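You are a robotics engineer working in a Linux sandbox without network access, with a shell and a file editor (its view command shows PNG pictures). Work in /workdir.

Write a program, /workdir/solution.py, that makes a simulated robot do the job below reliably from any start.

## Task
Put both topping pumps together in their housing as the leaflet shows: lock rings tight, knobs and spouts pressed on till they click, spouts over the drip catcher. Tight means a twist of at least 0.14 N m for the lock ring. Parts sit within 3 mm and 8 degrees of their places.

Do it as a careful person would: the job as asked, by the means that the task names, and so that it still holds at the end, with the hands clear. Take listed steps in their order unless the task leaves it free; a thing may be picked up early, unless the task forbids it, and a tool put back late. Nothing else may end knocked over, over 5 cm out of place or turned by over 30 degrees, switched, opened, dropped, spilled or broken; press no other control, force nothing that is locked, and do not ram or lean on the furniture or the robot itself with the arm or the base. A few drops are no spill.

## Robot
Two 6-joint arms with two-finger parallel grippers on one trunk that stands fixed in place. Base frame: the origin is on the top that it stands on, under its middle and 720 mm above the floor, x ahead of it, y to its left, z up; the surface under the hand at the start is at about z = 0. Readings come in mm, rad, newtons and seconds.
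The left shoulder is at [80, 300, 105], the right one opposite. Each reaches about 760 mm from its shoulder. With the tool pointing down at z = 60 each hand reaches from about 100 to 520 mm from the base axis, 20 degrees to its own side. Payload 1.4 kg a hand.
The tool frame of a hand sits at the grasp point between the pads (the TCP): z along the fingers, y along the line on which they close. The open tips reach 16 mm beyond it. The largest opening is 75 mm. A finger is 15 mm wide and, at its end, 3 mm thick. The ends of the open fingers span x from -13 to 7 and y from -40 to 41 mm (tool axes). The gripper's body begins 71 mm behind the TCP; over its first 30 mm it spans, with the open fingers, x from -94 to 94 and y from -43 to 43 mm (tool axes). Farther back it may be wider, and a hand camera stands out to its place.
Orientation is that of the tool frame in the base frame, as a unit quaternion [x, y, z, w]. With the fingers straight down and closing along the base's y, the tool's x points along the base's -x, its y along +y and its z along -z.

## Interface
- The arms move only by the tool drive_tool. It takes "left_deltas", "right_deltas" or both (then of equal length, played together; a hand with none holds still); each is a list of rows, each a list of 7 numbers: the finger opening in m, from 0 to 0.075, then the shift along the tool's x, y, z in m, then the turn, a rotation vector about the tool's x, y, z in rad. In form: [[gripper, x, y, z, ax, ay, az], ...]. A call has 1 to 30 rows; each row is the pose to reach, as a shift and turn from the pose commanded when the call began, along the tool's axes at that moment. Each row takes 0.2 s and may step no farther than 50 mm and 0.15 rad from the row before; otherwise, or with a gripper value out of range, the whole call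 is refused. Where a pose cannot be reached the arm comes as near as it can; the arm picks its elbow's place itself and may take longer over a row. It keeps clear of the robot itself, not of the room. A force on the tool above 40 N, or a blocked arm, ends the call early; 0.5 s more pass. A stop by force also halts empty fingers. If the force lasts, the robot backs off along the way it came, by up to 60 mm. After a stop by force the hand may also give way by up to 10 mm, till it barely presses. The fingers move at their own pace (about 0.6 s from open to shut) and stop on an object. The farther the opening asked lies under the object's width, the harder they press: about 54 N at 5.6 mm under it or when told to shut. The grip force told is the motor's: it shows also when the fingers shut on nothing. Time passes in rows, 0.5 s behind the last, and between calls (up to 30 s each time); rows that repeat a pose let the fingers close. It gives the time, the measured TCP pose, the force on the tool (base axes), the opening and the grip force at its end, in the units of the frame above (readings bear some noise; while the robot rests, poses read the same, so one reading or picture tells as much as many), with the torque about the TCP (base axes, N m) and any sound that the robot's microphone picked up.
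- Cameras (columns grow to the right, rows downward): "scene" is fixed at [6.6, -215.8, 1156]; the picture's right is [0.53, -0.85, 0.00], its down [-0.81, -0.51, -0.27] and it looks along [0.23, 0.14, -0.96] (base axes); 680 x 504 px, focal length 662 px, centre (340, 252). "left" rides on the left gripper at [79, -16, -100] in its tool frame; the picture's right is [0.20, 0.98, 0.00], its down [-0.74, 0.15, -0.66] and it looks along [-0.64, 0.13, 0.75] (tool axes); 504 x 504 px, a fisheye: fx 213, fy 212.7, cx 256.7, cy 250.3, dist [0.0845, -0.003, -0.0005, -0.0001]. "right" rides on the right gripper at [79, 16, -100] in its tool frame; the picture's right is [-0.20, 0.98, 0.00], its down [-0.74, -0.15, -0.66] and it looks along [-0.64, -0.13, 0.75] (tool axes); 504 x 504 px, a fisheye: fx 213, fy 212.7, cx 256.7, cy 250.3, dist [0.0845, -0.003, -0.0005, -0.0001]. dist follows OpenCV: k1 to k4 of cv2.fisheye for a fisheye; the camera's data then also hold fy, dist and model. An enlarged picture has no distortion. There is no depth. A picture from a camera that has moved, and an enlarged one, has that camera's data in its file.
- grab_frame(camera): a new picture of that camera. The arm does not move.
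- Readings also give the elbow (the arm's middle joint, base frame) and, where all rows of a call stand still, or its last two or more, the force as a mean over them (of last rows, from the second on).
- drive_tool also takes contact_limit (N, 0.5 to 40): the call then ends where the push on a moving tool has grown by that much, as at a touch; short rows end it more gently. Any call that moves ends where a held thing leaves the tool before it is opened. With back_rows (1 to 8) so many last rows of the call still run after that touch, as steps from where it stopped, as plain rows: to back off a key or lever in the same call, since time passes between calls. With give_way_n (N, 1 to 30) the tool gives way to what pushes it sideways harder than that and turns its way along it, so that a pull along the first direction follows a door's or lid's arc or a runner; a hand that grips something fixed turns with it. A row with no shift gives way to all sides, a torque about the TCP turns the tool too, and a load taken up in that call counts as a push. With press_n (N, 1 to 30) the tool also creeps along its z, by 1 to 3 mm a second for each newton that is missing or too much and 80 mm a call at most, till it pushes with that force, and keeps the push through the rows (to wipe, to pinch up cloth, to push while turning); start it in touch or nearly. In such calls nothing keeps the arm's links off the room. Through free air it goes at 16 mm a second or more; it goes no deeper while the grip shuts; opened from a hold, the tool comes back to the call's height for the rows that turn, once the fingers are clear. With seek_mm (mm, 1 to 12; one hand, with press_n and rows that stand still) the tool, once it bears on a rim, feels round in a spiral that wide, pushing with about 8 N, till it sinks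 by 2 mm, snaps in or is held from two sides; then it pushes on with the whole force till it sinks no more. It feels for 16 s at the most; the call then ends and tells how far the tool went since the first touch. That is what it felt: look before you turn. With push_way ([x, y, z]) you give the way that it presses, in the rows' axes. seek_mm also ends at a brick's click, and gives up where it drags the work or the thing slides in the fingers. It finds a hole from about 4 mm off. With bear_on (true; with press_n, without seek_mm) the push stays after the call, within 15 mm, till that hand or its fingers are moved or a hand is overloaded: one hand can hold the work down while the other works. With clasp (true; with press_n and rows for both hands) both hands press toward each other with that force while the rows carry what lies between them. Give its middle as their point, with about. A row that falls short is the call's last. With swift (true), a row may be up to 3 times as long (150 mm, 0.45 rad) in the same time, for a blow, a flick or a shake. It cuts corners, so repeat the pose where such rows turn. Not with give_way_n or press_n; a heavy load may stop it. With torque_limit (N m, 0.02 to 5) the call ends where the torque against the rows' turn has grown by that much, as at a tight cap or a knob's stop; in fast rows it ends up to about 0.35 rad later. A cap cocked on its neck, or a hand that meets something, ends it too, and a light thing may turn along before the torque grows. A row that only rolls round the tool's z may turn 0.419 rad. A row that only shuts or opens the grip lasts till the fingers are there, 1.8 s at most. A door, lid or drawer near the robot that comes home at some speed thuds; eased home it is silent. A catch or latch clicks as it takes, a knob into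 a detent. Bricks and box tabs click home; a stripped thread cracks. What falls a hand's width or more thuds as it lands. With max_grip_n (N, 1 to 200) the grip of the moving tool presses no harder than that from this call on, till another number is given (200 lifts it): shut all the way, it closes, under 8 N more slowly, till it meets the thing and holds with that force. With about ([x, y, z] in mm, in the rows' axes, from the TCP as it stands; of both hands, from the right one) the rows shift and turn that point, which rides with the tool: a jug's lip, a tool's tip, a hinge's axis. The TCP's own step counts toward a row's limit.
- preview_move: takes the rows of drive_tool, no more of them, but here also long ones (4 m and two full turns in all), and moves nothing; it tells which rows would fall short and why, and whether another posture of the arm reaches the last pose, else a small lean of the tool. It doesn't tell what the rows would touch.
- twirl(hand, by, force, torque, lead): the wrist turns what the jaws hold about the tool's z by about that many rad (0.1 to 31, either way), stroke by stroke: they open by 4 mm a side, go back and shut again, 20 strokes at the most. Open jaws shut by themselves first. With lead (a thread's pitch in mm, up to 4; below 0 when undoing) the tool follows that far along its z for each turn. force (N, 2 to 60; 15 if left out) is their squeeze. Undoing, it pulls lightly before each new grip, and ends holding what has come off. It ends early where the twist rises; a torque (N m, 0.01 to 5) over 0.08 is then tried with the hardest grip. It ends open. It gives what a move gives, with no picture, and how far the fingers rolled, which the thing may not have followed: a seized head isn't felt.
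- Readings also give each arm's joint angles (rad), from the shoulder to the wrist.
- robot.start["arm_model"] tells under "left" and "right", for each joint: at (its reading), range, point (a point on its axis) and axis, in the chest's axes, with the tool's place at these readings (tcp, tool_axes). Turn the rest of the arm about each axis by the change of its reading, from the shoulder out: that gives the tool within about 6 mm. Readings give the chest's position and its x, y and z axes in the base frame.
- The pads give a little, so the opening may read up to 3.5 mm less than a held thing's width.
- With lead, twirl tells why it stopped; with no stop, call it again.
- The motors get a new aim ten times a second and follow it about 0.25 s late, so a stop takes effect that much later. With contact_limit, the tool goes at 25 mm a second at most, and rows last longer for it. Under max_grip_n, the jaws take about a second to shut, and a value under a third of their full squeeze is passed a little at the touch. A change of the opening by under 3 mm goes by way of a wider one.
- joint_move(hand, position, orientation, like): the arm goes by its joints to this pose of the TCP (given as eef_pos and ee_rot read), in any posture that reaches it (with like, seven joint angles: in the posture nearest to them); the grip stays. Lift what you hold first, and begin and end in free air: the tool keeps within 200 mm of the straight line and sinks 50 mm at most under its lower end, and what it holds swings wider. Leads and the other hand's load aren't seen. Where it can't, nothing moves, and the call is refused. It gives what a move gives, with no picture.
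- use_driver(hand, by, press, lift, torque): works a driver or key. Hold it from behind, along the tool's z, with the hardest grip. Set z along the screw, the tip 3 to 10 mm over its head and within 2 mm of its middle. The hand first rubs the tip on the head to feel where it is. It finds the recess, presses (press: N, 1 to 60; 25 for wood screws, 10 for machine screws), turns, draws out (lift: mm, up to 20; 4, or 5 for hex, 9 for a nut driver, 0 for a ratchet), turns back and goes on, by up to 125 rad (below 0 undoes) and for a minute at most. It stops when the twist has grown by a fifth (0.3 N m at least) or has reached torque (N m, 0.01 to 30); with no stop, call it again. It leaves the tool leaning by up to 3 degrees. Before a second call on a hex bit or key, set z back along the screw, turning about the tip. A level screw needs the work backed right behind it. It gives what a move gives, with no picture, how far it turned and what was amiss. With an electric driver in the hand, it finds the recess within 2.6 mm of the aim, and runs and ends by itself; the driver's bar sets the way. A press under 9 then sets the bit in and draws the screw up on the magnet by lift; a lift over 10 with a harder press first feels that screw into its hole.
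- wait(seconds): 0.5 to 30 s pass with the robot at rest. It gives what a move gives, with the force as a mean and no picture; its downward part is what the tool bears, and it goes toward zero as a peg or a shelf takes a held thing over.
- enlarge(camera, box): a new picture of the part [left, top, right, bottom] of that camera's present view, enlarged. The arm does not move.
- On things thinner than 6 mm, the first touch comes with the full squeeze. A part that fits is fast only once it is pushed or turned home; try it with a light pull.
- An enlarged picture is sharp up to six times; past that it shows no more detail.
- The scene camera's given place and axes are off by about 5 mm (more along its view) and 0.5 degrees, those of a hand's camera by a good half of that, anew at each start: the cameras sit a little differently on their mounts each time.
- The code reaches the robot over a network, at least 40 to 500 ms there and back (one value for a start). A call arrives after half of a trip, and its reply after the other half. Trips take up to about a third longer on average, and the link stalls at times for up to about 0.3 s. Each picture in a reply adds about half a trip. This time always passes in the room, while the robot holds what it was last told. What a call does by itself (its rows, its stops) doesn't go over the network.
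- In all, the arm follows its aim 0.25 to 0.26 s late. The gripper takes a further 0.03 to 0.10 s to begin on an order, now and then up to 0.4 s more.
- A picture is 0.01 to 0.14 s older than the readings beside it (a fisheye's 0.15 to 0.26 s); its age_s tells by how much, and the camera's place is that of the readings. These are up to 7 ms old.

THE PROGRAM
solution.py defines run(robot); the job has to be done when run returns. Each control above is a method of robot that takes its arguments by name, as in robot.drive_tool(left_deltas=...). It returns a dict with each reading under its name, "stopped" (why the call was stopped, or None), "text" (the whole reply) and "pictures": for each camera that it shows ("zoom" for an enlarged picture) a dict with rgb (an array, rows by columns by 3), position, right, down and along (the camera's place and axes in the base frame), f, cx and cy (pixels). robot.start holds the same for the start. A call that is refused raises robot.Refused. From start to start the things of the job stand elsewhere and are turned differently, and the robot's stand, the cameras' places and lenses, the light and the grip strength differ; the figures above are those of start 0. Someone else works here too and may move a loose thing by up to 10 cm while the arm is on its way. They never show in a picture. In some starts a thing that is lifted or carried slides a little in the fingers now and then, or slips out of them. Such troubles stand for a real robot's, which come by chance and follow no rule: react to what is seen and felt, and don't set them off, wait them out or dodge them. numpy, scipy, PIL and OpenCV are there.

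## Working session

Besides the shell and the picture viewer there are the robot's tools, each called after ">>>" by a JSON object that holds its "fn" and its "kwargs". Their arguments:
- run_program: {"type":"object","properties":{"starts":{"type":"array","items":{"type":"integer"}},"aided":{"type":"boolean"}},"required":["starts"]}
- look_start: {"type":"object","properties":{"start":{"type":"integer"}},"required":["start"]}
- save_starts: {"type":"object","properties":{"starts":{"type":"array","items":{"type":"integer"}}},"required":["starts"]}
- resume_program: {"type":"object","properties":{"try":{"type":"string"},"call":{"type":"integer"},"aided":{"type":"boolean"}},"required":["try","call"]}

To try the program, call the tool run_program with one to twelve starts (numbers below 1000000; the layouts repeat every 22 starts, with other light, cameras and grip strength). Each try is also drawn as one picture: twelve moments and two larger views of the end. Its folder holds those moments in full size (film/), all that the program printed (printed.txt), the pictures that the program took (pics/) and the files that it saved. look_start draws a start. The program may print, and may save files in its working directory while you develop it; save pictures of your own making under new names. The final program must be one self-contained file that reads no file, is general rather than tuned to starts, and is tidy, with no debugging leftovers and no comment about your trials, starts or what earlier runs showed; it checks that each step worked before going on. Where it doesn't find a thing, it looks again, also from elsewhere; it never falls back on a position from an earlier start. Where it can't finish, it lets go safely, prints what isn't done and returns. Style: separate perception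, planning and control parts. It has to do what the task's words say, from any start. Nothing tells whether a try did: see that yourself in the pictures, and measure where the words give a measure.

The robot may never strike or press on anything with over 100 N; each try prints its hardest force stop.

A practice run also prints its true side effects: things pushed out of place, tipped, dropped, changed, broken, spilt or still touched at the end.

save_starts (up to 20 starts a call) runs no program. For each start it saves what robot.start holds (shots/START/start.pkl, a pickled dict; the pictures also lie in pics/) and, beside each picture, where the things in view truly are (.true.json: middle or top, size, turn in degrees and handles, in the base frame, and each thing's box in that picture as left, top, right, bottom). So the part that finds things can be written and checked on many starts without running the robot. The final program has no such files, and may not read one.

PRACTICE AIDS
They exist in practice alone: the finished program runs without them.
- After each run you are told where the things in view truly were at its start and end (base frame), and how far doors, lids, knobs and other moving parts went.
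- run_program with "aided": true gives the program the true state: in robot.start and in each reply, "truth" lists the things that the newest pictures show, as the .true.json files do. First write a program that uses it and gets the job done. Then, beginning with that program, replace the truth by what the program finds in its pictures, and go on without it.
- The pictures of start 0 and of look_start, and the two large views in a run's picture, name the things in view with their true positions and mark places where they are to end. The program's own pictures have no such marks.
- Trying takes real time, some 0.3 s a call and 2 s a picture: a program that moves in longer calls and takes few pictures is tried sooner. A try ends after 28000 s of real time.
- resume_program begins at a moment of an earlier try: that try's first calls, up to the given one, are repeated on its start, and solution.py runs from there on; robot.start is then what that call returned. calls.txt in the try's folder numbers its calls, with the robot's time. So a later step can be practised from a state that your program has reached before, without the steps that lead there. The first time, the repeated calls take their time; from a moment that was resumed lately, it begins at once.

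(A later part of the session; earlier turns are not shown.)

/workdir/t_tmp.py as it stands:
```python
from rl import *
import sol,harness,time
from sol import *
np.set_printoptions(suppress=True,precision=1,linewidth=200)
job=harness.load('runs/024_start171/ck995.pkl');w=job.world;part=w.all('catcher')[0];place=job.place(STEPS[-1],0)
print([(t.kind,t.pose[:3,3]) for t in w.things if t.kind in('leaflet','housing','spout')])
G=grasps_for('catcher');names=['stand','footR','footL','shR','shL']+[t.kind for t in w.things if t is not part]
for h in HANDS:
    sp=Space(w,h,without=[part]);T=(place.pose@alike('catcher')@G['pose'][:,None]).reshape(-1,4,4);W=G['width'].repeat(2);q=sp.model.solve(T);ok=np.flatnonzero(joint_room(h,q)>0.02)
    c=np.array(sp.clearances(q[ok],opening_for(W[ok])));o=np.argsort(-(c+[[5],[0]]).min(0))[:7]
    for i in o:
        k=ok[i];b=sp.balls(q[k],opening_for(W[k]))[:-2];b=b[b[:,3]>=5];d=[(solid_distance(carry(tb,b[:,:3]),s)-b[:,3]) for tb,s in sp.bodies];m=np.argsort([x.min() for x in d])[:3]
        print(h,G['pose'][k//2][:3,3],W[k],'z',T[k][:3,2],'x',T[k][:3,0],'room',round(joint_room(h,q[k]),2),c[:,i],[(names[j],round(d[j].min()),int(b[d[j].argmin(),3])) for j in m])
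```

```bash
cd /workdir && sed -n 1,330p src/2_planning.py
```

```text
# ======================================================================================================
# PLANNING
# ======================================================================================================

# The arm as balls (x, y, z, radius). Those far from the fingertips are swollen, as their place is less sure.
FINGER = np.array([(x, y, z, r) for z, y, r, xs in [
    (14, 1.5, 2.5, (-4.5, 4.5)), (6, 2, 3, (-12, -4, 4.5)), (-3, 2.7, 4, (-19, -8, 4)), (-13, 4, 6, (-27, -12, 3)),
    (-25, 6, 8.5, (-36, -17, 1)), (-38, 9, 12, (-49, -25, -1)), (-54, 12, 16, (-60, -32, -4)), (-58, 12, 16, (-85,))]
    for x in xs])
PALM = np.array([(x, y, -78, 19) for x in (-82, -56, -31, -6) for y in (-31, 0, 31)] + [(-82, 0, -98, 23)]
                + [(-44, 0, z, 36) for z in (-110, -140, -170)])
CAMERA = np.array([(86, 17, -108, 26), (55, 13, -113, 18), (28, 10, -116, 18), (2, 7, -119, 18)])
LIMBS = {3: np.array([(-45, 0, 74, 39), (-80, 0, 74, 41), (-45, 0, 30, 42), (0, 0, 0, 46)]),
         2: np.array([(-60, 0, z, 42) for z in (200, 160, 120, 80)] + [(-55, 0, 25, 58), (0, 0, 0, 60)]),
         1: np.array([(0, 0, z, 44) for z in (205, 160, 115)] + [(0, 0, 65, 52)])}
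LIMB_BALLS = sum(len(balls) for balls in LIMBS.values())
# The stand and the arms' feet, with the berth that the robot insists on.
STAND = np.array([post(53, 0, 35), post(48, 35, 105), post(28, 105, 250, x=-12), post(44, 250, 700, x=-35)]
                 + [block(14, 106, y - 113, y + 113, 0, 60, 40) for y in (-300, 300)])
SHOULDERS = np.array([post(57, 55, 160, 65, y) for y in (-300, 300)])
FOOT_PLATES = np.array([block(25, 95, y - 100, y + 100, -100, 100) for y in (-300, 300)])
POINTING_DOWN = turn(Y, PI)
STAND_OFF = 55.0   # the hand comes and leaves along its fingers for this far
BRUSH = 1.5        # the fingertips may brush what is under them
RING_WIDTH = 47.0
ARC_STEP = PI / 24
# Ever wider searches for a path: how many postures, how far flung, the berth, and how fast that grows from the ends.
PATH_SEARCHES = ((60, 0.25, 25, 0.25), (150, 0.5, 20, 0.15), (300, 0.9, 14, 0.06))


def opening_for(width):
    return np.minimum(width + 11, FULL_OPENING)


def moved_balls(pose, balls):
    centres = carry(pose, balls[..., :3])
    return np.concatenate([centres, np.broadcast_to(balls[..., 3:], centres.shape[:-1] + (1,))], -1)


def finger_balls(opening):
    finger = FINGER + np.multiply.outer(opening, [[0, 0.5, 0, 0]])
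    return np.concatenate([finger, finger * [1, -1, 1, 1]], -2)


def least_gap(balls, others):
    apart = np.sqrt(abs((balls[..., None, :3] ** 2).sum(-1) + (others[..., None, :, :3] ** 2).sum(-1)
                        - 2 * balls[..., :3] @ np.swapaxes(others[..., :3], -1, -2)))
    return (apart - balls[..., 3:] - others[..., None, :, 3]).min((-1, -2))


def swept_balls(hand, tool, openings, ways):
    """The hand at some openings, and at some distances on its way to a tool pose."""
    balls = np.vstack([*finger_balls(np.array(openings)), PALM, CAMERA * [1, MIRROR[hand], 1, 1]])
    return moved_balls(tool @ shift(z=-np.array(ways)), balls).reshape(-1, 4)


@cache
def outline_balls(kind):
    """Small balls on a thing's outline, to keep it clear while it is carried."""
    rims = SHAPES[kind].hull.reshape(-1, 2, 16, 3)
    rims = np.concatenate(np.linspace(rims, np.roll(rims, 1, 2), 30), 2)
    points, kept = np.vstack([rims[:, 1], *np.linspace(rims[:, 0], rims[:, 1], 9)]).reshape(-1, 3), []
    while len(points):
        kept.append(points[0])
        points = points[norm(points - points[0], axis=1) > 7 + SHAPES[kind].radius / 20]
    return np.c_[kept, np.full(len(kept), 2.0)]


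def likeness(poses, others, distance):
    """About how many of the other poses each pose resembles."""
    return sum(np.exp(-((to_step(inv(other) @ poses) / np.repeat([distance, 0.4], 3)) ** 2).sum(1))
               for other in others if len(poses))


def shortest_way(lengths, clear, checks):
    """The nodes on a short way from node 0 to node 1, or None. An edge is checked only when a best way uses it."""
    parents, queue = {}, [(0.0, 0.0, 0, 0)]
    while queue and checks and 1 not in parents:
        _, so_far, node, parent = heapq.heappop(queue)
        if node in parents:
            continue
        checks -= 1
        if node == 0 or clear(parent, node):
            parents[node] = parent
            for after in set(range(len(lengths))) - set(parents):
                way = so_far + lengths[node, after]
                heapq.heappush(queue, (way + 1.5 * lengths[after, 1] - 9 * (after == 1), way, after, node))
    if 1 not in parents:
        return None
    order = [1]
    while order[0]:
        order.insert(0, parents[order[0]])
    return order


class Space:
    """The room that one arm has: among the things, the robot's stand and the other arm."""
    FAR = 40.0

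    def __init__(self, world, hand, other_postures=(), without=(), daring=0.0):
        self.hand, self.model, self.daring = hand, world.cameras[hand], daring
        self.bodies = [(np.eye(4), shrunk(STAND[i:j], daring)) for i, j in ((0, 4), (4, 5), (5, 6))]
        self.bodies += [(np.eye(4), solid[None]) for solid in SHOULDERS]
        self.bodies += [(inv(thing.pose), thing.shape.solids) for thing in world.things
                        if not thing.hand and thing not in without]
        for joints in other_postures:
            load = next((thing for thing in world.things if thing.hand == OTHER[hand]), None)
            balls = Space(world, OTHER[hand]).balls(joints, FULL_OPENING, load)
            self.bodies.append((np.eye(4), np.array([post(r + 5, z - r - 5, z + r + 5, x, y) for x, y, z, r in balls
                                                     if not 2.5 < r < 16])))

    def balls(self, joints, opening, load=None):
        links = self.model.links(joints)
        groups = [finger_balls(opening), CAMERA * [1, MIRROR[self.hand], 1, 1], PALM]
        if load is not None:
            groups.insert(0, moved_balls(load.in_hand, outline_balls(load.kind)))
        return np.concatenate([moved_balls(links[-1], balls) for balls in groups]
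                              + [moved_balls(links[i], balls) for i, balls in LIMBS.items()], -2)

    def gaps(self, balls):
        """For each ball the gap to the nearest obstacle but the table, up to FAR."""
        flat = balls.reshape(-1, 4)
        gap = np.full(len(flat), self.FAR)
        for to_body, solids in self.bodies:
            low, high = (solids[:, :3] - solids[:, 3:6]).min(0), (solids[:, :3] + solids[:, 3:6]).max(0)
            points = to_body[:3, :3] @ flat[:, :3].T + to_body[:3, 3:]
            near = np.flatnonzero(np.maximum(low[:, None] - points, points - high[:, None]).max(0) < flat[:, 3] + gap)
            gap[near] = np.minimum(gap[near], solid_distance(points.T[near], solids) - flat[near, 3])
        return gap.reshape(balls.shape[:-1])

    def clearances(self, joints, opening, load=None):
        """For each row of joint angles the least gap at the fingertips and the load, and that of all the rest."""
        balls = self.balls(joints, opening, load)
        small = balls[:, :-2, 3] < 5
        balls[:, :-2, Z] += BRUSH * small
        gap = np.minimum(self.gaps(balls[:, :-2]), balls[:, :-2, Z] - balls[:, :-2, 3])
        from_itself = least_gap(balls[:, :-LIMB_BALLS], balls[:, -8:]) + 5
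        return np.where(small, gap, self.FAR).min(1), np.minimum(np.where(small, self.FAR, gap).min(1), from_itself)

    def clearance(self, joints, opening, load=None):
        return np.minimum(*self.clearances(joints, opening, load))

    def roomiest_opening(self, tool, width):
        """The opening with which the fingers, on their way to a tool pose, keep farthest from everything."""
        openings = opening_for(width + np.arange(0, 17, 4))
        tools = tool @ shift(z=-np.arange(0, STAND_OFF, 12))
        balls = moved_balls(tools[:, None], finger_balls(openings))
        gaps = np.minimum(self.gaps(balls), balls[..., Z] - balls[..., 3] + 2)
        return float(openings[np.argmin(np.exp(-gaps / 2).sum((0, 2)) - 1e-6 * openings)])

    def rate(self, stages, openings):
        """The cost of each candidate, inf where it fails. Each stage holds one tool pose for each candidate."""
        strain, solutions = np.zeros(len(openings)), []
        for tools in stages:
            alive = np.flatnonzero(np.isfinite(strain))
            joints = np.zeros((len(strain), 6))
            joints[alive] = found = self.model.solve(tools[alive])
            room = np.nan_to_num(np.minimum(found[:, 2] - 0.45, 1.3 - abs(found[:, 4]))) / 2
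            room = np.minimum(room, joint_room(self.hand, found))
            solutions.append(joints)
            room[abs(joints - solutions[0])[alive].max(1) > 1.2] = 0
            strain[alive] = np.maximum(strain[alive], np.where(room > 0.04, 3 * np.exp(-room.clip(0) / 0.08), np.inf))
        gaps = np.full((2, len(strain)), self.FAR)
        for joints in solutions:
            alive = np.flatnonzero(np.isfinite(strain) & (gaps.min(0) > -self.daring))
            if len(alive):
                gaps[:, alive] = np.minimum(gaps[:, alive], self.clearances(joints[alive], openings[alive]))
        crowding = [2, 4] @ np.exp(-gaps.clip(-10) / [[1.5], [3.5]])
        return np.where(gaps.min(0) > -self.daring, strain + crowding, np.inf)

    def access(self, poses, grasps, rise, stand_off, shunned):
        """For each grasp the cost of reaching a part at the best of some poses that look alike, and that pose."""
        tools = (poses @ grasps["pose"][:, None]).reshape(-1, 4, 4)
        tips = carry(tools, finger_balls(grasps["width"].repeat(len(poses)))[:, [0, 1, len(FINGER), len(FINGER) + 1], :3])
        hopeful = (tools[:, Z, Z] < 0.2) & (tips[..., Z].min(1) > 2.5 - BRUSH)
        hopeful[hopeful] = joint_room(self.hand, solve_joints(self.hand, tools[hopeful])) > -0.08
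        cost = np.full(len(tools), np.inf)
        tools, openings = tools[hopeful], opening_for(grasps["width"]).repeat(len(poses))[hopeful]
        stages = [tools, shift(z=rise) @ tools, tools @ shift(z=-stand_off), tools @ shift(z=-stand_off / 2),
                  shift(z=rise / 2) @ tools]
        low_camera = (1 - tools[:, Z, :3] @ (CAMERA[0, :3] * [1, 0, 1]) / 75).clip(0)
        cost[hopeful] = self.rate(stages, openings) + 0.8 * (PI - lean(tools)) ** 2 + 1.5 * low_camera
        cost[hopeful] += 10 * likeness(tools, shunned, 15) + 2 * abs(tools[:, Z, Y]).clip(0, 0.35)
        cost = cost.reshape(len(grasps), len(poses))
        return cost.min(1), cost.argmin(1)

    def path(self, start, goal, opening, load, random):
        """Joint angles to pass from start to goal, or None. What an end seems to reach into counts as that much smaller."""
        balls = self.balls(np.array([start, goal]), opening, load)[:, :-2].reshape(-1, 4)
        depths = [(balls[:, 3] - solid_distance(carry(to_body, balls[:, :3]), solids)).max() for to_body, solids in self.bodies]
        self.bodies = [(to_body, shrunk(solids, max(0, depth + 1))) for (to_body, solids), depth in zip(self.bodies, depths)]
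        if (path := self.open_path(start, goal, opening, load, random, PATH_SEARCHES[:2])) is None:
            leaving, entering = [self.escape(end, opening, load, random) for end in (start, goal)]
            if (path := self.open_path(leaving[-1], entering[-1], opening, load, random, PATH_SEARCHES)) is not None:
                return self.eased(np.vstack([*leaving, *path[1:-1], *entering[::-1]]), opening, load, random)
        return path

    def eased(self, path, opening, load, random):
        """The path drawn taut, and away from what is nearest to it."""
        for i in np.tile(np.arange(1, len(path) - 1), 8):
            steps = random.normal(size=(12, 6)) * np.outer(np.linspace(0, 1, 12), np.repeat([4, 0.02], 3))
            tries = self.model.solve(nudged(self.model.links(path[i])[-1], steps))
            tries = tries[joint_room(self.hand, tries) > min(0.05, joint_room(self.hand, path[i])) - 0.005]
            tries = np.vstack([tries, path[i - 1:i + 2].mean(0)])
            legs = np.array([tries, (tries + path[i - 1]) / 2, (tries + path[i + 1]) / 2])
            gaps = self.clearance(legs.reshape(-1, 6), opening, load).reshape(3, -1)
            path[i] = tries[np.argmin(np.exp(-gaps / 4).sum(0) + 2 * norm(legs - tries, axis=2).clip(0, 0.2).sum(0))]
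        return path

    def escape(self, joints, opening, load, random):
        """Postures that lead out of a tight spot in small steps, each toward more room."""
        chains, least = np.array([[joints]]), self.clearance(joints[None], opening, load)[0] - 1.5
        while len(chains[0]) < 16 and self.clearance(chains[0, -1:], opening, load)[0] < 25:
            parents = chains[random.integers(len(chains), size=250)]
            steps = unit(random.normal(size=(len(parents), 6))) * np.repeat([18, 0.08], 3)
            ends = self.model.solve(nudged(self.model.links(parents[:, -1])[-1], steps))
            good = joint_room(self.hand, ends) > min(0.05, joint_room(self.hand, joints))
            good[good] = self.clearance(ends[good], opening, load) > least
            if not good.any():
                break
            balls = self.balls(ends[good], opening, load)[:, :-2]
            crowding = np.exp(-np.minimum(self.gaps(balls), balls[..., Z] - balls[..., 3]) / 10).sum(1)
            gone = norm(balls - self.balls(joints, opening, load)[:-2], axis=2).mean(1)
            chains = np.concatenate([parents, ends[:, None]], 1)[good][np.argsort(np.log(crowding) - gone / 150)[:12]]
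        return chains[0]

    def open_path(self, start, goal, opening, load, random, searches):
        """A path of a few straight legs, by a wide berth if there is one; or None."""
        ends = np.array([start, goal])
        end_gaps, tools = self.clearance(ends, opening, load), self.model.links(ends)[-1]
        retreats = [shift(z=up) @ tools @ shift(z=-back)
                    for up, back in ((0, 40), (40, 0), (30, 30), (0, 90), (90, 0), (70, 70))]

        def clear(i, j):
            reach = self.balls(np.linspace(nodes[i], nodes[j], 5), opening, load)
            length = norm(np.diff(reach, axis=0), axis=-1).sum(0).max()
            t = np.linspace(0, 1, int(length / 14) + 3)
            needed = np.full(len(t), berth)
            for node, way in ((i, t), (j, 1 - t)):
                if node < 2:
                    needed = np.minimum(needed, min(end_gaps[node] - 1.5, 0.8 * end_gaps[node]) + flare * length * way)
            return (self.clearance(nodes[i] + np.outer(t, nodes[j] - nodes[i]), opening, load) > needed).all()

        for count, spread, berth, flare in searches:
            t = random.uniform(-0.3, 1.3, (count, 1)).clip(0, 1)
            vias = start + t * (goal - start) + random.normal(0, spread, (count, 6)) * random.random((count, 1))
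            vias[:, 1] -= random.uniform(0, 2 * spread, count)
            sidesteps = [shift(*way) @ tools for way in random.uniform([-110, -110, 0], [110, 110, 60], (count // 12, 3))]
            vias = np.vstack([self.model.solve(np.vstack(retreats + sidesteps)), vias])
            vias = vias.clip(*(JOINT_RANGE[self.hand] + [[0.06], [-0.06]]))
            vias = vias[self.at_ease(vias) & (abs(solve_joints(self.hand, tool_pose(self.hand, vias)) - vias).max(1) < 1e-3)]
            nodes = np.vstack([ends, vias[self.clearance(vias, opening, load) > berth]])
            order = shortest_way(norm((nodes[:, None] - nodes) * [1.3, 1.3, 1.1, 1, 1, 1], axis=-1) + 0.15, clear, 2 * count)
            if order:
                return nodes[order]
        return None

    def at_ease(self, joints):
        return (joint_room(self.hand, joints) > 0.05) & (joints[:, 2] > 0.5) & (abs(joints[:, 4]) < 1.2)

    def viewpoints(self, point, distances, random, count=8000):
        """Joint angles from which the hand's camera sees a point past the fingers, and the camera's places."""
        ways = (turn(Z, random.uniform(-PI, PI, count)) @ turn(Y, PI - np.arccos(random.uniform(0.2, 1, count)))
                @ turn(Z, random.uniform(-PI, PI, count)))
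        cameras = (shift(*point) @ ways @ shift(z=-random.uniform(*distances, count))
                   @ turn(Y, random.uniform(-0.5, 0.5, count)) @ turn(X, -random.uniform(0.3, 0.65, count)))
        cameras = cameras[self.at_ease(solve_joints(self.hand, cameras @ inv(self.model.mount)))][:400]
        joints = self.model.solve(cameras @ inv(self.model.mount))
        good = self.at_ease(joints)
        good[good] = self.clearance(joints[good], FULL_OPENING) > 28
        return joints[good], cameras[good, :3, 3]

    def sight(self, cameras, point):
        """For each camera's place, how free its line of sight to the point is: the least gap, as an angle."""
        ways = np.arange(30, 400, 12)
        spots = point + unit(cameras - point)[:, None] * ways[:, None]
        return (self.gaps(np.concatenate([spots, 0 * spots[..., :1]], -1)) / ways.clip(0, 130)).min(1)


@dataclass
class Handling:
    """How a kind of part is gripped."""
    grips: list      # each: poses in the part (the fingers close along y and may tilt about it), width, cost
    backs: tuple     # how far the TCP may stay behind such a point
    squeeze: float   # N
    weight: float    # N
    holder: tuple = None   # where it stands on the right board for a new grip, and how deep
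    topples: bool = False  # it can't be stood on the table
    slender: bool = False  # it can slide far in the fingers without that being felt


def round_about(point, count):
    return shift(*point) @ turn(Z, np.arange(count) * 2 * PI / count)


ACROSS = turn(Z, PI / 2)
KNOB = Handling([(shift(z=18), 36, 0), (shift(z=5), 18, 0.5)], (0, 4, 8, 11), 50, 0.2)
HANDLING = {
    "jar": Handling([(shift(0, y, 86) @ ACROSS, 58, abs(y) / 40) for y in (-30, 0, 30)]
                    + [(round_about((28, y, 88), 2) @ ACROSS, 2.2, 1.5 + abs(y) / 40) for y in (-25, 0, 25)]
                    + [(round_about((0, 54, 88), 2), 2.2, 2.5)], (0,), 50, 0.8),
    "body": Handling([(round_about((0, 0, 104), 16), 33.5, 0)]
                     + [(round_about((0, y, 89), 2) @ ACROSS, 62, 1.5) for y in (-45, -14, 20)]
                     + [(round_about((0, 0, z), 8), 33.5, 1) for z in (20, 62)],
                     (1, 6), 50, 2.0, holder=(-48, 91, 8, 22), topples=True),
    "ball": Handling([(shift(z=8), 16, 0)], (9, 10.5, 12, 13.3), 20, 0.15),
    "spring": Handling([(shift(z=z), 23.5, (58 - z) / 30) for z in (58, 45)], (0, 7, 11), 20, 0.1, slender=True),
    "plunger": Handling([(shift(z=z), 10, (70 - z) / 30) for z in (70, 55, 30)] + [(shift(z=6), 25, 1.5)],
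                        (0, 9, 11.5, 13.5), 35, 0.4, slender=True),
    "ring": Handling([(shift(z=9), 46, 0)], (4, 7, 10, 13), 35, 0.2),
    "brown knob": KNOB,
    "red knob": KNOB,
    "spout": Handling([(round_about((0, 0, 22.5), 24), 17, 0), (round_about((0, 0, 34), 12), 12, 0.5)]
                      + [(shift(0, -18, 48.3) @ turn(Y, roll) @ round_about((0, 0, 0), 2) @ ACROSS, 12, 0.3 + 2.5 * roll ** 2)
                         for roll in (0, 0.25, -0.25, 0.5, -0.5, 0.8, -0.8, 1.6, -1.6)]
                      + [(shift(0, -44, 48.3) @ turn(Y, roll) @ round_about((0, 0, 0), 2) @ ACROSS, 12, 7)
                         for roll in (1.6, -1.6)],
                      (2, 9, 11, 12.5), 54, 0.5, holder=(88, -48, 10, 10)),
    "catcher": Handling([(shift(x, y, 12) @ ACROSS, 39, abs(x) / 70) for x in range(-72, 73, 18) for y in (-13, -6, 0, 6, 13)]
                        + [(shift(x, 0, 12), 52, abs(x) / 70) for x in (-78, -40, 0, 40, 78)],
                        (8, 11), 50, 1.0),
}
GRASP = np.dtype([("pose", float, (4, 4)), ("width", float), ("cost", float)])


@cache
def grasps_for(kind):
    """All tool poses, in the part's frame, at which only the pads meet it."""
    handling, found = HANDLING[kind], []
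    tilts = np.radians([0, 10, 20, 30, 38, 45, 52, 60, 75, 90, 105, 120, 128, 135, 142, 150, 165, 180])
```

```bash
cd /workdir && sed -n 330,624p src/2_planning.py
```

```text
    tilts = np.radians([0, 10, 20, 30, 38, 45, 52, 60, 75, 90, 105, 120, 128, 135, 142, 150, 165, 180])
    tilts = np.zeros(1) if kind == "ball" else np.r_[tilts, -tilts[1:-1]]
    for frames, width, cost in handling.grips:
        balls = np.vstack([finger_balls(width + 9), PALM, CAMERA * [1, 0, 1, 1.2]])
        balls = np.vstack([balls - (0, 0, way, 0) for way in (0, 12, 25, 40)])
        for back in handling.backs:
            for tool in (frames.reshape(-1, 1, 4, 4) @ turn(Y, tilts) @ POINTING_DOWN @ shift(z=-back)).reshape(-1, 4, 4):
                if (solid_distance(carry(tool, balls[:, :3]), SHAPES[kind].solids) > balls[:, 3]).all():
                    found.append((tool, width, cost + (back / 13) ** 3))
    return np.array(found, GRASP)


@cache
def alike(kind):
    """The turns that leave a part looking the same."""
    shape = SHAPES[kind]
    turns, tilts = round_about((0, 0, 0), shape.symmetry or 24), turn(Y, np.array([0, PI][:1 + (kind == "spring")]))
    if kind == "ball":
        tilts = turn(Y, np.radians([0, -12, 12, -22, 22, -31, 32, -39, -47]))[:, None] @ turn(X, np.radians([0, 10, -10, 19, -19]))
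    middle = shift(z=shape.middle[Z])
    return (turns[:, None] @ middle @ tilts.reshape(-1, 4, 4) @ inv(middle)).reshape(-1, 4, 4)


@dataclass(eq=False)
class Place:
    """Where a part is let go: on the table, on the thing that it is fitted to, or in the other hand."""
    offset: np.ndarray
    rise: float = LIFT   # it comes straight down from this far above
    base: Thing = None
    cost: float = 0.0
    next_grasp: np.void = None   # with which the other hand takes it

    @property
    def pose(self):
        return self.base.pose @ self.offset if self.base else self.offset

    @property
    def mouth(self):
        """Where the part first meets what it goes onto."""
        return self.pose[:3, 3] + (self.base.shape.hull[:, Z].max() - self.offset[Z, 3] if self.base else LIFT) * UP


@dataclass
class Move:
    """One hand takes a part and lets go of it at a place."""
    part: Thing
    hand: str
    grasp: np.void
    start_turn: np.ndarray   # which of the poses that look alike is meant, where it lies
    place: Place
    end_turn: np.ndarray     # and at the place

    @property
    def take(self):
        return self.part.pose @ self.start_turn @ self.grasp["pose"]

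    @property
    def give(self):
        return self.place.pose @ self.end_turn @ (inv(self.part.in_hand) if self.part.hand else self.grasp["pose"])


class Route:
    """The ways to bring one part to one of its places, with stopovers for a new grip where need be."""
    MOVE_COST, HAND_OVER_COST = 4.0, 3.0

    def __init__(self, world, part, places, daring, without=None):
        self.world, self.part, self.goals = world, part, len(places)
        self.spaces = [Space(world, hand, without=[part, without], daring=daring) for hand in HANDS]
        self.grasps = grasps_for(part.kind)
        if part.hand:
            self.grasps = np.append(self.grasps, np.array([(inv(part.in_hand), part.width, 0)], GRASP))
        self.places, self.costs, self.turns = [], [], []
        for place in [Place(part.pose, way_out(part)[Z]), *places, *part.stopovers, *self.holders()]:
            self.add(place)
        if part.hand:
            self.costs[0][:], self.turns[0][:] = np.inf, 0
            self.costs[0][HANDS.index(part.hand), -1] = 0

    def holders(self):
        """The free holders on the boards, in which the part stands upright for a new grip."""
        holder = HANDLING[self.part.kind].holder
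        for kind, side in (("left board", -1), ("right board", 1)) if holder else ():
            for board in self.world.all(kind):
                space = Space(self.world, "left", without=[self.part, board])
                for offset in round_about((side * holder[X], holder[Y], holder[Z]), 8):
                    if space.gaps(moved_balls(board.pose @ offset, outline_balls(self.part.kind))).min() > 6:
                        yield Place(offset, holder[3] + 11, board, 0.5 + (offset[X, X] < 0.9))

    def add(self, place, useful=None):
        costs, turns = np.full((2, len(self.grasps)), np.inf), np.zeros((2, len(self.grasps)), int)
        stand_off = STAND_OFF / (2 if 0 < len(self.places) <= self.goals else 1)
        poses, shunned = place.pose @ alike(self.part.kind), self.part.failed_takes * (not self.places)
        for i, space in enumerate(self.spaces):
            some = slice(None) if useful is None else useful[i]
            costs[i, some], turns[i, some] = space.access(poses, self.grasps[some], place.rise, stand_off, shunned)
        if place.base:
            costs += 6 * likeness(self.grasps["pose"], self.part.failed_grasps, 8)
        self.places.append(place)
        self.costs.append(costs + place.cost + self.grasps["cost"] / 2)
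        self.turns.append(turns)

    def add_set_downs(self, count, random, all_grasps, as_held=False):
        """Adds free spots on the table or a board; unless all_grasps, only for the grasps of the two ends."""
        useful = None if all_grasps else np.isfinite(self.costs[:1 + self.goals]).any(0)
        shape, space = self.part.shape, self.spaces[0]
        centre = np.median([thing.middle[Y] for thing in self.world.things if thing.shape.flat])
        for _ in range(150 * count):
            up = shape.rests[random.integers(len(shape.rests)) * (random.random() < 0.7)]
            laid_down = up[Z] < min(self.part.pose[Z, Z] - 0.6, shape.rests[0, Z])
            if as_held:
                up = self.part.pose[Z, :3]
            elif up[Z] > 0.9 if HANDLING[self.part.kind].topples else laid_down:
                continue
            spot = random.uniform([110, -150], [500, 150]) + [0, random.choice([0, 0, centre, self.part.middle[Y]])]
            pose = shift(*spot) @ turn(Z, random.uniform(-PI, PI)) @ levelling(up) @ shift(*-shape.middle)
            hull = carry(pose, shape.hull)
            foot = hull[hull[:, Z] < hull[:, Z].min() + 12]
            floor = self.world.floor(np.vstack([foot + (x, y, 0) for x in (-10, 10) for y in (-10, 10)]))
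            pose = shift(z=floor[0] - hull[:, Z].min()) @ pose
            outline = moved_balls(pose, outline_balls(self.part.kind))
            outline[:, Z] = outline[:, Z].clip(floor[0] + 16)
            if np.ptp(floor) == 0 and floor[0] < 20 and abs(spot[Y] - centre) < 430 and space.gaps(outline).min() > 13:
                self.add(Place(pose, cost=1.5 * (shape.symmetry == 0 and abs(up[Z]) < 0.5) + 3 * laid_down), useful)
                count -= 1
            if not count:
                break

    def add_hand_overs(self, giver, random):
        """Adds places where one hand, with a grasp of the start, passes the part to the other, with one of a goal."""
        ends, pairs = [self.costs[0][giver], np.min(self.costs[1:1 + self.goals], axis=0)[1 - giver]], []
        for chance in np.linspace(0.3, 1.5, 40) if np.isfinite(ends).any(1).all() else ():
            picks = np.argmin(ends - chance * random.gumbel(size=np.shape(ends)), axis=1)
            grasps = self.grasps[picks]
            grasps["pose"][1] = random.choice(alike(self.part.kind)) @ grasps["pose"][1]
            swept = [[swept_balls(HANDS[hand], grasp["pose"], grasp["width"] + np.array([0, 12, 24]), ways)
                      for ways in ([0], [0, 20, 40])] for hand, grasp in zip((giver, 1 - giver), grasps)]
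            gap = min(least_gap(swept[0][0], swept[1][1]), least_gap(swept[0][1], swept[1][0]))
            if gap > 5:
                crowding = 8 * np.exp(-gap / 6)
                pairs.append((ends[0][picks[0]] + ends[1][picks[1]] + crowding, crowding, picks, grasps))
        for _, crowding, picks, grasps in sorted(pairs, key=lambda pair: pair[0])[:3]:
            pose, cost = self.meeting([self.spaces[giver], self.spaces[1 - giver]], grasps, random)
            self.places.append(Place(pose, 0.0, next_grasp=grasps[1]))
            self.costs.append(np.full_like(self.costs[0], np.inf))
            self.costs[-1][[giver, 1 - giver], picks] = (self.HAND_OVER_COST + cost + crowding + grasps["cost"]) / 2
            self.turns.append(0 * self.turns[0])

    def meeting(self, spaces, grasps, random, count=2000):
        """A pose of the part in the air at which two hands can have these grasps, and its cost."""
        poses = rigid(Rotation.random(count, random).as_matrix(), random.uniform([200, -130, 130], [450, 130, 380], (count, 3)))
        for space, grasp in zip(spaces, grasps):
            poses = poses[space.at_ease(solve_joints(space.hand, poses @ grasp["pose"]))]
        if not len(poses := poses[:30]):
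            return np.eye(4), np.inf
        cost, arms = np.zeros(len(poses)), []
        for space, grasp in zip(spaces, grasps):
            tools = poses @ grasp["pose"]
            cost += 3 * space.rate([tools, tools @ shift(z=-STAND_OFF)], np.full(len(poses), FULL_OPENING))
            cost += 0.5 * (1 + (tools @ space.model.mount)[:, Z, Z])   # the cameras take their bearings from the table
            arms.append(space.balls(space.model.solve(tools), FULL_OPENING))
        room = np.min([least_gap(arms[0], arms[1][:, -LIMB_BALLS:]), least_gap(arms[1], arms[0][:, -LIMB_BALLS:]),
                       spaces[0].gaps(moved_balls(poses, outline_balls(self.part.kind))).min(1)], axis=0)
        cost[room < 30] = np.inf
        return poses[cost.argmin()], cost.min()

    def hindrance(self):
        """The loose thing that is most in the hand's way where the part lies or where it is to go, or None."""
        def ends(route):
            return min(route.costs[0].min(), 60) + min(np.min(route.costs[1:1 + route.goals]), 60)
        places = self.places[:1 + self.goals]
        costs = {thing: ends(Route(self.world, self.part, places[1:], self.spaces[0].daring, thing))
                 for thing in self.world.things if not (thing.fitted or thing.shape.flat or thing is self.part)
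                 and min(norm(thing.middle - place.mouth) for place in places) < 150 + thing.shape.radius}
        costs[None] = ends(self) - self.MOVE_COST
        return min(costs, key=costs.get)

    def best(self):
        """For each goal the cost of the cheapest way there, and the places on that way."""
        costs = np.array(self.costs).reshape(len(self.costs), -1)
        edges = np.array([(row + costs).min(1) for row in costs]) + self.MOVE_COST
        edges[1:1 + self.goals] = np.inf
        total, ways = edges[0], [[i] for i in range(len(edges))]
        for _ in range(3):
            through = total[:, None] + edges
            ways = [ways[via] + [i] if through[via, i] < total[i] else ways[i] for i, via in enumerate(through.argmin(0))]
            total = np.minimum(total, through.min(0))
        return total[1:1 + self.goals], ways[1:1 + self.goals]

    def first_move(self, way):
        index, later = way[0], [self.places[i] for i in way[1:-1]]
        self.part.stopovers = tuple(place for place in later if place.next_grasp is None)
        hand, grasp = np.unravel_index(np.argmin(self.costs[0] + self.costs[index]), self.costs[0].shape)
        start, end = alike(self.part.kind)[[self.turns[0][hand, grasp], self.turns[index][hand, grasp]]]
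        return Move(self.part, HANDS[hand], self.grasps[grasp], start, self.places[index], end)


def plan_move(world, parts, places, random):
    """The first move of the cheapest way to bring one of the parts to one of the places, or None.

    The berth round the hand is cut down only as far as there is no other way."""
    for daring in (0, 2, 4, 7):
        routes = [Route(world, part, places, daring) for part in parts]
        for route in routes * (daring > 2):
            if not route.part.hand and (hindrance := route.hindrance()):
                spots = [place.mouth for place in route.places[:1 + route.goals]]
                if move := plan_set_down(world, hindrance, random, daring, away_from=spots):
                    return move
        hopeful = [route for route in routes if np.isfinite(route.costs[0]).any()]
        for effort, good_enough in enumerate((12, 15, 17, 20, 24, 28, 34, 60)):
            for route in hopeful * (effort > 0):
                route.add_set_downs(10, random, all_grasps=effort > 3)
                for giver in range(len(HANDS)):
                    route.add_hand_overs(giver, random)
            totals, ways = zip(*[route.best() for route in routes])
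            totals = np.array(totals)
            left_over = totals[::-1, ::-1].clip(0, 16) if totals.shape == (2, 2) else 0
            part, place = np.unravel_index(np.argmin(1.1 * totals + left_over), totals.shape)
            if totals[part, place] < good_enough:
                return routes[part].first_move(ways[part][place])
    return None


def plan_touch_up(world, part, place, daring):
    """A move that sets a part right where it sits, or None."""
    route = Route(world, part, [place], daring)
    return route.first_move([1]) if np.isfinite(route.costs[0] + route.costs[1]).any() else None


def way_out(part):
    """How far a part is slid and then lifted to come free. By an arm's foot plate it could catch, and there is little room."""
    hull = carry(part.pose, part.shape.hull)
    hull = hull[hull[:, Z] < max(25, hull[:, Z].min() + 1)]
    gap = solid_distance(hull, FOOT_PLATES).min()
    slides = 14 * round_about((0, 0, 0), 8)[:, :3, X] * (gap < 20)
    slide = max(slides, key=lambda slide: solid_distance(hull + slide, FOOT_PLATES).min())
    return slide + UP * (14 if gap < 40 and hull[:, Z].min() < 4 and HANDLING[part.kind].weight < 0.7 else part.lift)


def plan_set_down(world, part, random, daring, as_held=False, away_from=()):
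    """A move that puts a part down anywhere safe, or None."""
    route = Route(world, part, [], daring)
    route.add_set_downs(40, random, False, as_held)
    costs = [(route.costs[0] + costs).min() + sum(max(0, 260 - norm(place.mouth - spot)) / 8 for spot in away_from)
             for place, costs in zip(route.places, route.costs)][1:]
    return route.first_move([1 + np.argmin(costs)]) if np.isfinite(costs).any() else None


def plan_stroke(world, ring, daring):
    """A long, clear, clockwise turn of a ring: the hand, its poses about the ring, and at which one it can enter."""
    found, count = [], round(2 * PI / ARC_STEP)
    for hand in HANDS:
        space = Space(world, hand, without=[ring], daring=daring)
        for tilt in np.radians([0, 8, 16, 24, 32, -8, -16, -24]):
            grasps = turn(Z, -np.arange(count) * ARC_STEP) @ shift(z=9) @ turn(Y, tilt) @ POINTING_DOWN @ shift(z=-5)
            tools, openings = ring.pose @ grasps, np.full(count, opening_for(RING_WIDTH))
            clear = np.isfinite(space.rate([tools], openings))
            entry = space.rate([tools, tools @ shift(z=-STAND_OFF), tools @ shift(z=-STAND_OFF / 2)], openings)
            for first in np.flatnonzero(clear & ~np.roll(clear, 1)):
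                arc = (first + np.arange(np.argmin(np.roll(clear, -first)))) % count
                worth = (min(len(arc), 22) - 2) * (1 - abs(tilt)) * (1 if np.isfinite(entry[arc].min()) else 0.3)
                found.append((worth, hand, grasps[arc], entry[arc].argmin()))
    return max(found, key=lambda stroke: stroke[0])[1:] if found else None


def plan_looks(world, postures, hands, point, random):
    """Hands and their postures, the best first, for seeing a point freely and from a new side."""
    before, choices = [unit(view.pose[:3, 3] - point) for view in world.views if view.covers(point)], []
    for hand in hands:
        space = Space(world, hand, [postures[OTHER[hand]]])
        joints, cameras = space.viewpoints(point, (190, 330), random)
        ways = unit(cameras - point)
        cost = (np.max([ways @ way for way in before + [0 * UP]], axis=0) + 2 * (0.55 - ways[:, Z]).clip(0)
                - 5 * space.sight(cameras, point).clip(-0.3, 0.15) + 0.05 * norm(joints - postures[hand], axis=1))
        choices += [(cost[i], hand, joints[i]) for i in np.argsort(cost)[:3]]
    return [choice[1:] for choice in sorted(choices, key=lambda choice: choice[0])]


def plan_watch(world, hand, now, worker_postures, point, random, anew=False):
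    """Postures, the best first, in which the idle hand is out of the way and sees a point from the side.

    The last of the worker's postures is the one that it has when it is watched. anew asks for another side than now."""
    space, worker = Space(world, hand, worker_postures), world.cameras[OTHER[hand]]
    joints, cameras = space.viewpoints(point, (200, 520), random)
    camera_now = space.model.links(now)[-1] @ space.model.mount
    aim = unit(carry(inv(camera_now), point[None]))[0]
    if aim[Y] < -0.2 and aim[Z] > 0.68 and space.clearance(now[None], FULL_OPENING)[0] > 25:
        joints, cameras = np.vstack([joints, now]), np.vstack([cameras, camera_now[:3, 3]])
    ways = unit(cameras - point)
    workers_way = unit((worker.links(worker_postures[-1])[-1] @ worker.mount)[:3, 3] - point)
    free = Space(world, hand, worker_postures[-1:]).sight(cameras, point)
    effort = norm(joints - now, axis=1)
    cost = (norm(cameras - point, axis=1) / 300 + 3 * (ways @ workers_way) ** 2 + 4 * (ways[:, Z] - 0.5) ** 2
            - 6 * free.clip(-0.4, 0.25) + 0.25 * effort + 0.8 * (effort > 0)
            - space.clearance(joints, FULL_OPENING) / 25 + 5 * anew * (ways @ unit(camera_now[:3, 3] - point)).clip(0) ** 8)
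    return joints[np.argsort(cost)[:4]]
```

```bash
cd /workdir && grep -n "torque_limit\|tighten\|-> stroke\|SETBACK" runs/024_start169/log.txt | cut -c1-230 | tail -42
```

```text
1386: 990 1627.3   . r 20 {'torque_limit': 0.2} [459.6  17.9 154.4] F [2.5 1.  1.2] T [0.04, -0.03, 0.0] w 0.2 stopped in row 14 (right hand): the held thing left the tool; the commanded pose is now the measured one stopped in row
1389: 992 1629.8   SETBACK stopped in row 14 (right hand): the held thing left the tool; the commanded pose is now the measured one
1393: 993 1631.7 tighten ring 1
1404: 999 1642.9   . r 9 {'torque_limit': 0.2} [429.2  -1.1 142.3] F [-0.5 -0.1 -0.4] T [0.06, 0.05, 0.05] w 45.5 stopped in row 7 (right hand): the torque grew by the amount asked; the commanded pose is now the measured one stopp
1410:1004 1651.1   . r 9 {'torque_limit': 0.2} [436.    6.3 144.2] F [-1.  -0.7 -1.1] T [-0.11, -0.07, 0.32] w 45.1  
1416:1009 1663.2   . r 20 {'torque_limit': 0.2} [460.6  16.1 154.1] F [1.  1.2 1.2] T [0.07, -0.05, -0.03] w 0.0 stopped in row 14 (right hand): the held thing left the tool; the commanded pose is now the measured one stopped in r
1419:1011 1665.7   SETBACK stopped in row 14 (right hand): the held thing left the tool; the commanded pose is now the measured one
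1423:1012 1667.6 tighten ring 1
1434:1018 1679.6   . r 9 {'torque_limit': 0.2} [432.8   2.8 142.9] F [ 0.5 -1.4  2.8] T [0.03, 0.25, 0.95] w 45.4  
1440:1023 1688.2   . r 20 {'torque_limit': 0.2} [431.2   5.2 143.5] F [-1.2 -1.3  0.3] T [-0.03, 0.05, 0.07] w 44.7 stopped in row 6 (right hand): the torque grew by the amount asked; the commanded pose is now the measured one sto
1446:1028 1696.3   . r 9 {'torque_limit': 0.2} [436.5   5.7 146.3] F [5.5 4.7 6.4] T [-0.14, -0.07, 0.33] w 45.0  
1452:1033 1706.0   . r 20 {'torque_limit': 0.2} [458.9  17.3 151.8] F [1.4 0.5 1.2] T [0.04, -0.02, -0.02] w 0.0 stopped in row 14 (right hand): the held thing left the tool; the commanded pose is now the measured one stopped in r
1455:1035 1708.5   SETBACK stopped in row 14 (right hand): the held thing left the tool; the commanded pose is now the measured one
1457:1035 1708.5 tighten ring 1
1468:1041 1721.2   . r 9 {'torque_limit': 0.2} [438.1   8.1 140.8] F [2.2 1.8 1.6] T [-0.07, 0.01, 0.37] w 44.0  
1474:1046 1730.3   . r 20 {'torque_limit': 0.2} [434.2   9.2 142.5] F [2.6 1.3 0.6] T [-0.05, 0.06, 0.02] w 44.9 stopped in row 6 (right hand): the torque grew by the amount asked; the commanded pose is now the measured one stoppe
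1480:1051 1738.9   . r 9 {'torque_limit': 0.2} [435.6   5.5 142.6] F [2.7 1.7 1.5] T [-0.08, 0.01, 0.6] w 45.2  
1486:1056 1748.6   . r 20 {'torque_limit': 0.2} [432.2   6.  144.1] F [-1.  -2.  -1.2] T [0.11, 0.0, 0.02] w 45.6 stopped in row 7 (right hand): the torque grew by the amount asked; the commanded pose is now the measured one stopp
1492:1061 1757.2   . r 9 {'torque_limit': 0.2} [433.1   2.3 142.9] F [ 2.9 -0.3  3.8] T [0.01, 0.17, 0.83] w 46.0  
1498:1066 1765.6   . r 20 {'torque_limit': 0.2} [431.4  -0.5 142.6] F [-6.8 -4.5  0.4] T [0.05, -0.19, 0.02] w 45.4 stopped in row 7 (right hand): the torque grew by the amount asked; the commanded pose is now the measured one sto
1504:1071 1773.9   . r 9 {'torque_limit': 0.2} [435.2   4.7 144.6] F [3.4 0.2 4.3] T [0.0, 0.15, 0.98] w 45.7  
1510:1076 1782.5   . r 20 {'torque_limit': 0.2} [432.2   3.8 146.4] F [-3.8 -3.3 -4.1] T [0.04, 0.01, 0.02] w 45.4 stopped in row 7 (right hand): the torque grew by the amount asked; the commanded pose is now the measured one stop
1516:1081 1791.4   . r 9 {'torque_limit': 0.2} [437.2   6.8 145. ] F [3.3 2.3 4.3] T [-0.05, 0.08, 0.39] w 44.5  
1522:1086 1801.4   . r 20 {'torque_limit': 0.2} [425.4  -3.  141.2] F [-1.3 -0.5  0.3] T [0.06, -0.04, 0.04] w 45.2 stopped in row 12 (right hand): the torque grew by the amount asked; the commanded pose is now the measured one st
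1530:1093 1827.7   . r 10 {'torque_limit': 0.2} [430.7   3.3 147.3] F [1.  1.  1.4] T [0.07, -0.01, -0.02] w 46.0 stopped in row 3 (right hand): the torque grew by the amount asked; the commanded pose is now the measured one stopp
1538:1100 1852.5   . r 10 {'torque_limit': 0.2} [432.1   2.5 144.5] F [1.5 0.  1.4] T [0.08, -0.1, -0.05] w 46.0 stopped in row 3 (right hand): the torque grew by the amount asked; the commanded pose is now the measured one stoppe
1583:1130 1894.6    SETBACK it didn't click
1613:1151 1916.6    SETBACK it didn't click
1679:1196 1976.2    SETBACK it didn't click
1708:1216 1994.9    SETBACK it didn't click
1772:1257 2056.9    SETBACK it didn't click
1801:1277 2076.5    SETBACK it didn't click
1871:1325 2139.5    SETBACK it didn't click
1875:1328 2139.5 SETBACK GIVEUP brown knob
1907:1349 2172.3    SETBACK the red knob doesn't lie as planned
1947:1377 2207.1    SETBACK it didn't click
1976:1397 2226.2    SETBACK it didn't click
2005:1417 2247.5    SETBACK it didn't click
2072:1460 2305.0    SETBACK it didn't click
2104:1485 2330.2    SETBACK it didn't click
2173:1535 2394.8    SETBACK it didn't click
2177:1538 2394.8 SETBACK GIVEUP red knob
```

```bash
cd /workdir && grep "SETBACK\|plan <\|point_spout" runs/024_start171/log.txt | cut -c1-200 | tail -32; timeout 300 python3 t_tmp.py | cut -c1-220
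```

```text
1036 1473.6    SETBACK it didn't go in
1039 1473.6  plan <catcher right from [448. -38.  39.] to [149. -91.   0.] w38.4 g[36.  -0.2 22.1] gz[ 0. -0. -1.] tilt 0/0> 25.3s
1053 1554.8  plan <catcher right from [149. -91.   9.] to [448. -37.   9.] w39.0 g[18.   4.6 19.9] gz[ 0.   0.2 -1. ] tilt 10/10> 32.2s
1080 1611.5    SETBACK it didn't go in
1083 1611.5  plan <catcher right from [448. -39.  35.] to [138. -87.   0.] w37.9 g[18.   5.2 21.8] gz[ 0.   0.2 -1. ] tilt 10/10> 25.2s
1097 1666.1  plan <catcher right from [137. -87.  10.] to [448. -37.   9.] w39.0 g[ 18. -13.  20.] gz[ 0.  0. -1.] tilt 0/0> 33.6s
1125 1729.8    SETBACK it didn't go in
1128 1729.8  plan <catcher right from [448. -37.  38.] to [128. -70.   0.] w38.3 g[ 18.  -13.3  21.3] gz[ 0. -0. -1.] tilt 1/0> 21.6s
1146 1781.8  plan <catcher right from [127. -70.   9.] to [448. -37.   9.] w39.0 g[18.   4.6 19.9] gz[ 0.   0.2 -1. ] tilt 10/10> 33.5s
1168 1833.9    SETBACK it didn't go in
1171 1833.9  plan <catcher right from [449. -38.  35.] to [147. -61.   0.] w38.3 g[18.   4.7 21.7] gz[ 0.   0.2 -1. ] tilt 10/10> 23.2s
1184 1883.8  plan <catcher right from [146. -59.   9.] to [448. -37.   9.] w39.0 g[18. -6. 20.] gz[ 0.  0. -1.] tilt 0/0> 32.1s
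1204 1934.3    SETBACK it didn't go in
1207 1934.3 SETBACK GIVEUP catcher
1207 1934.3 point_spout spout -1
1222 1952.4  SETBACK the spout wasn't seen well
1222 1952.4 point_spout spout -1
1237 1963.6  SETBACK the spout wasn't seen well
1237 1963.6 point_spout spout -1
1252 1973.9  SETBACK the spout wasn't seen well
1252 1973.9 point_spout spout -1
1267 1983.9  SETBACK the spout wasn't seen well
1267 1983.9 point_spout spout -1
1282 1993.9  SETBACK the spout wasn't seen well
1282 1993.9 point_spout spout -1
1297 2003.5  SETBACK the spout wasn't seen well
1297 2003.5 point_spout spout -1
1312 2014.4  SETBACK the spout wasn't seen well
1312 2014.4 point_spout spout -1
1327 2023.8  SETBACK the spout wasn't seen well
1327 2023.8 SETBACK GIVEUP spout
1327 2023.8 point_spout spout 1
[('housing', array([380.2, -34.7,  -0. ])), ('leaflet', array([604.9,  -0.1,  -0. ])), ('spout', array([383.1, -87.9, 118.2])), ('spout', array([387.2,  18.1, 117.8]))]
left [-18.   -1.9  22.8] 39.0 z [ 0.2 -0.  -1. ] x [-1.   0.  -0.2] room 0.2 [ 7.3 -4.3] [('body', -4, 26), ('body', -2, 26), ('spout', -1, 36)]
left [-18.   -7.9  22.8] 39.0 z [ 0.2 -0.  -1. ] x [-1.   0.  -0.2] room 0.25 [ 7.3 -4.4] [('body', -4, 26), ('spout', -3, 36), ('body', -2, 26)]
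left [-18.   -1.4  19.9] 39.0 z [ 0.2 -0.  -1. ] x [-1.   0.  -0.2] room 0.22 [ 4.3 -5.1] [('body', -5, 26), ('body', -3, 26), ('jar', -2, 26)]
left [-18.  -14.9  22.8] 39.0 z [ 0.2 -0.  -1. ] x [-1.   0.  -0.2] room 0.29 [ 7.3 -5.1] [('spout', -5, 36), ('body', -5, 26), ('body', -2, 26)]
left [-18.   -7.4  19.9] 39.0 z [ 0.2 -0.  -1. ] x [-1.   0.  -0.2] room 0.26 [ 4.3 -5.2] [('body', -5, 26), ('spout', -4, 36), ('body', -3, 26)]
left [-18.    2.2  22.3] 39.0 z [ 0.3 -0.  -0.9] x [-0.9  0.  -0.3] room 0.55 [ 6.6 -5.3] [('spout', -5, 36), ('housing', -5, 26), ('jar', -4, 26)]
left [-18.  -14.4  19.9] 39.0 z [ 0.2 -0.  -1. ] x [-1.   0.  -0.2] room 0.3 [ 4.3 -5.4] [('spout', -5, 36), ('body', -5, 26), ('body', -3, 26)]
right [18. -6. 23.] 39.0 z [-0.  0. -1.] x [-1.  0.  0.] room 0.18 [8.  4.9] [('leaflet', 5, 16), ('body', 5, 26), ('body', 7, 26)]
right [ 18. -13.  23.] 39.0 z [-0.  0. -1.] x [-1.  0.  0.] room 0.22 [8.  4.4] [('spout', 4, 36), ('body', 5, 26), ('ring', 6, 26)]
right [ 18. -13.  20.] 39.0 z [-0.  0. -1.] x [-1.  0.  0.] room 0.23 [5.  3.2] [('body', 3, 26), ('spout', 4, 36), ('body', 5, 26)]
right [18. -6. 20.] 39.0 z [-0.  0. -1.] x [-1.  0.  0.] room 0.2 [5.  3.2] [('body', 3, 26), ('leaflet', 4, 16), ('body', 5, 26)]
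right [18. -0. 23.] 39.0 z [-0.  0. -1.] x [-1.  0.  0.] room 0.15 [ 8.  -0.8] [('leaflet', -1, 16), ('body', 5, 26), ('body', 7, 26)]
right [18. -0. 20.] 39.0 z [-0.  0. -1.] x [-1.  0.  0.] room 0.16 [ 5.  -1.7] [('leaflet', -2, 16), ('body', 3, 26), ('body', 5, 26)]
right [-0. -0. 23.] 39.0 z [-0.  0. -1.] x [-1.  0.  0.] room 0.06 [ 8.  -2.6] [('ring', -3, 26), ('body', -2, 26), ('leaflet', -1, 16)]
```

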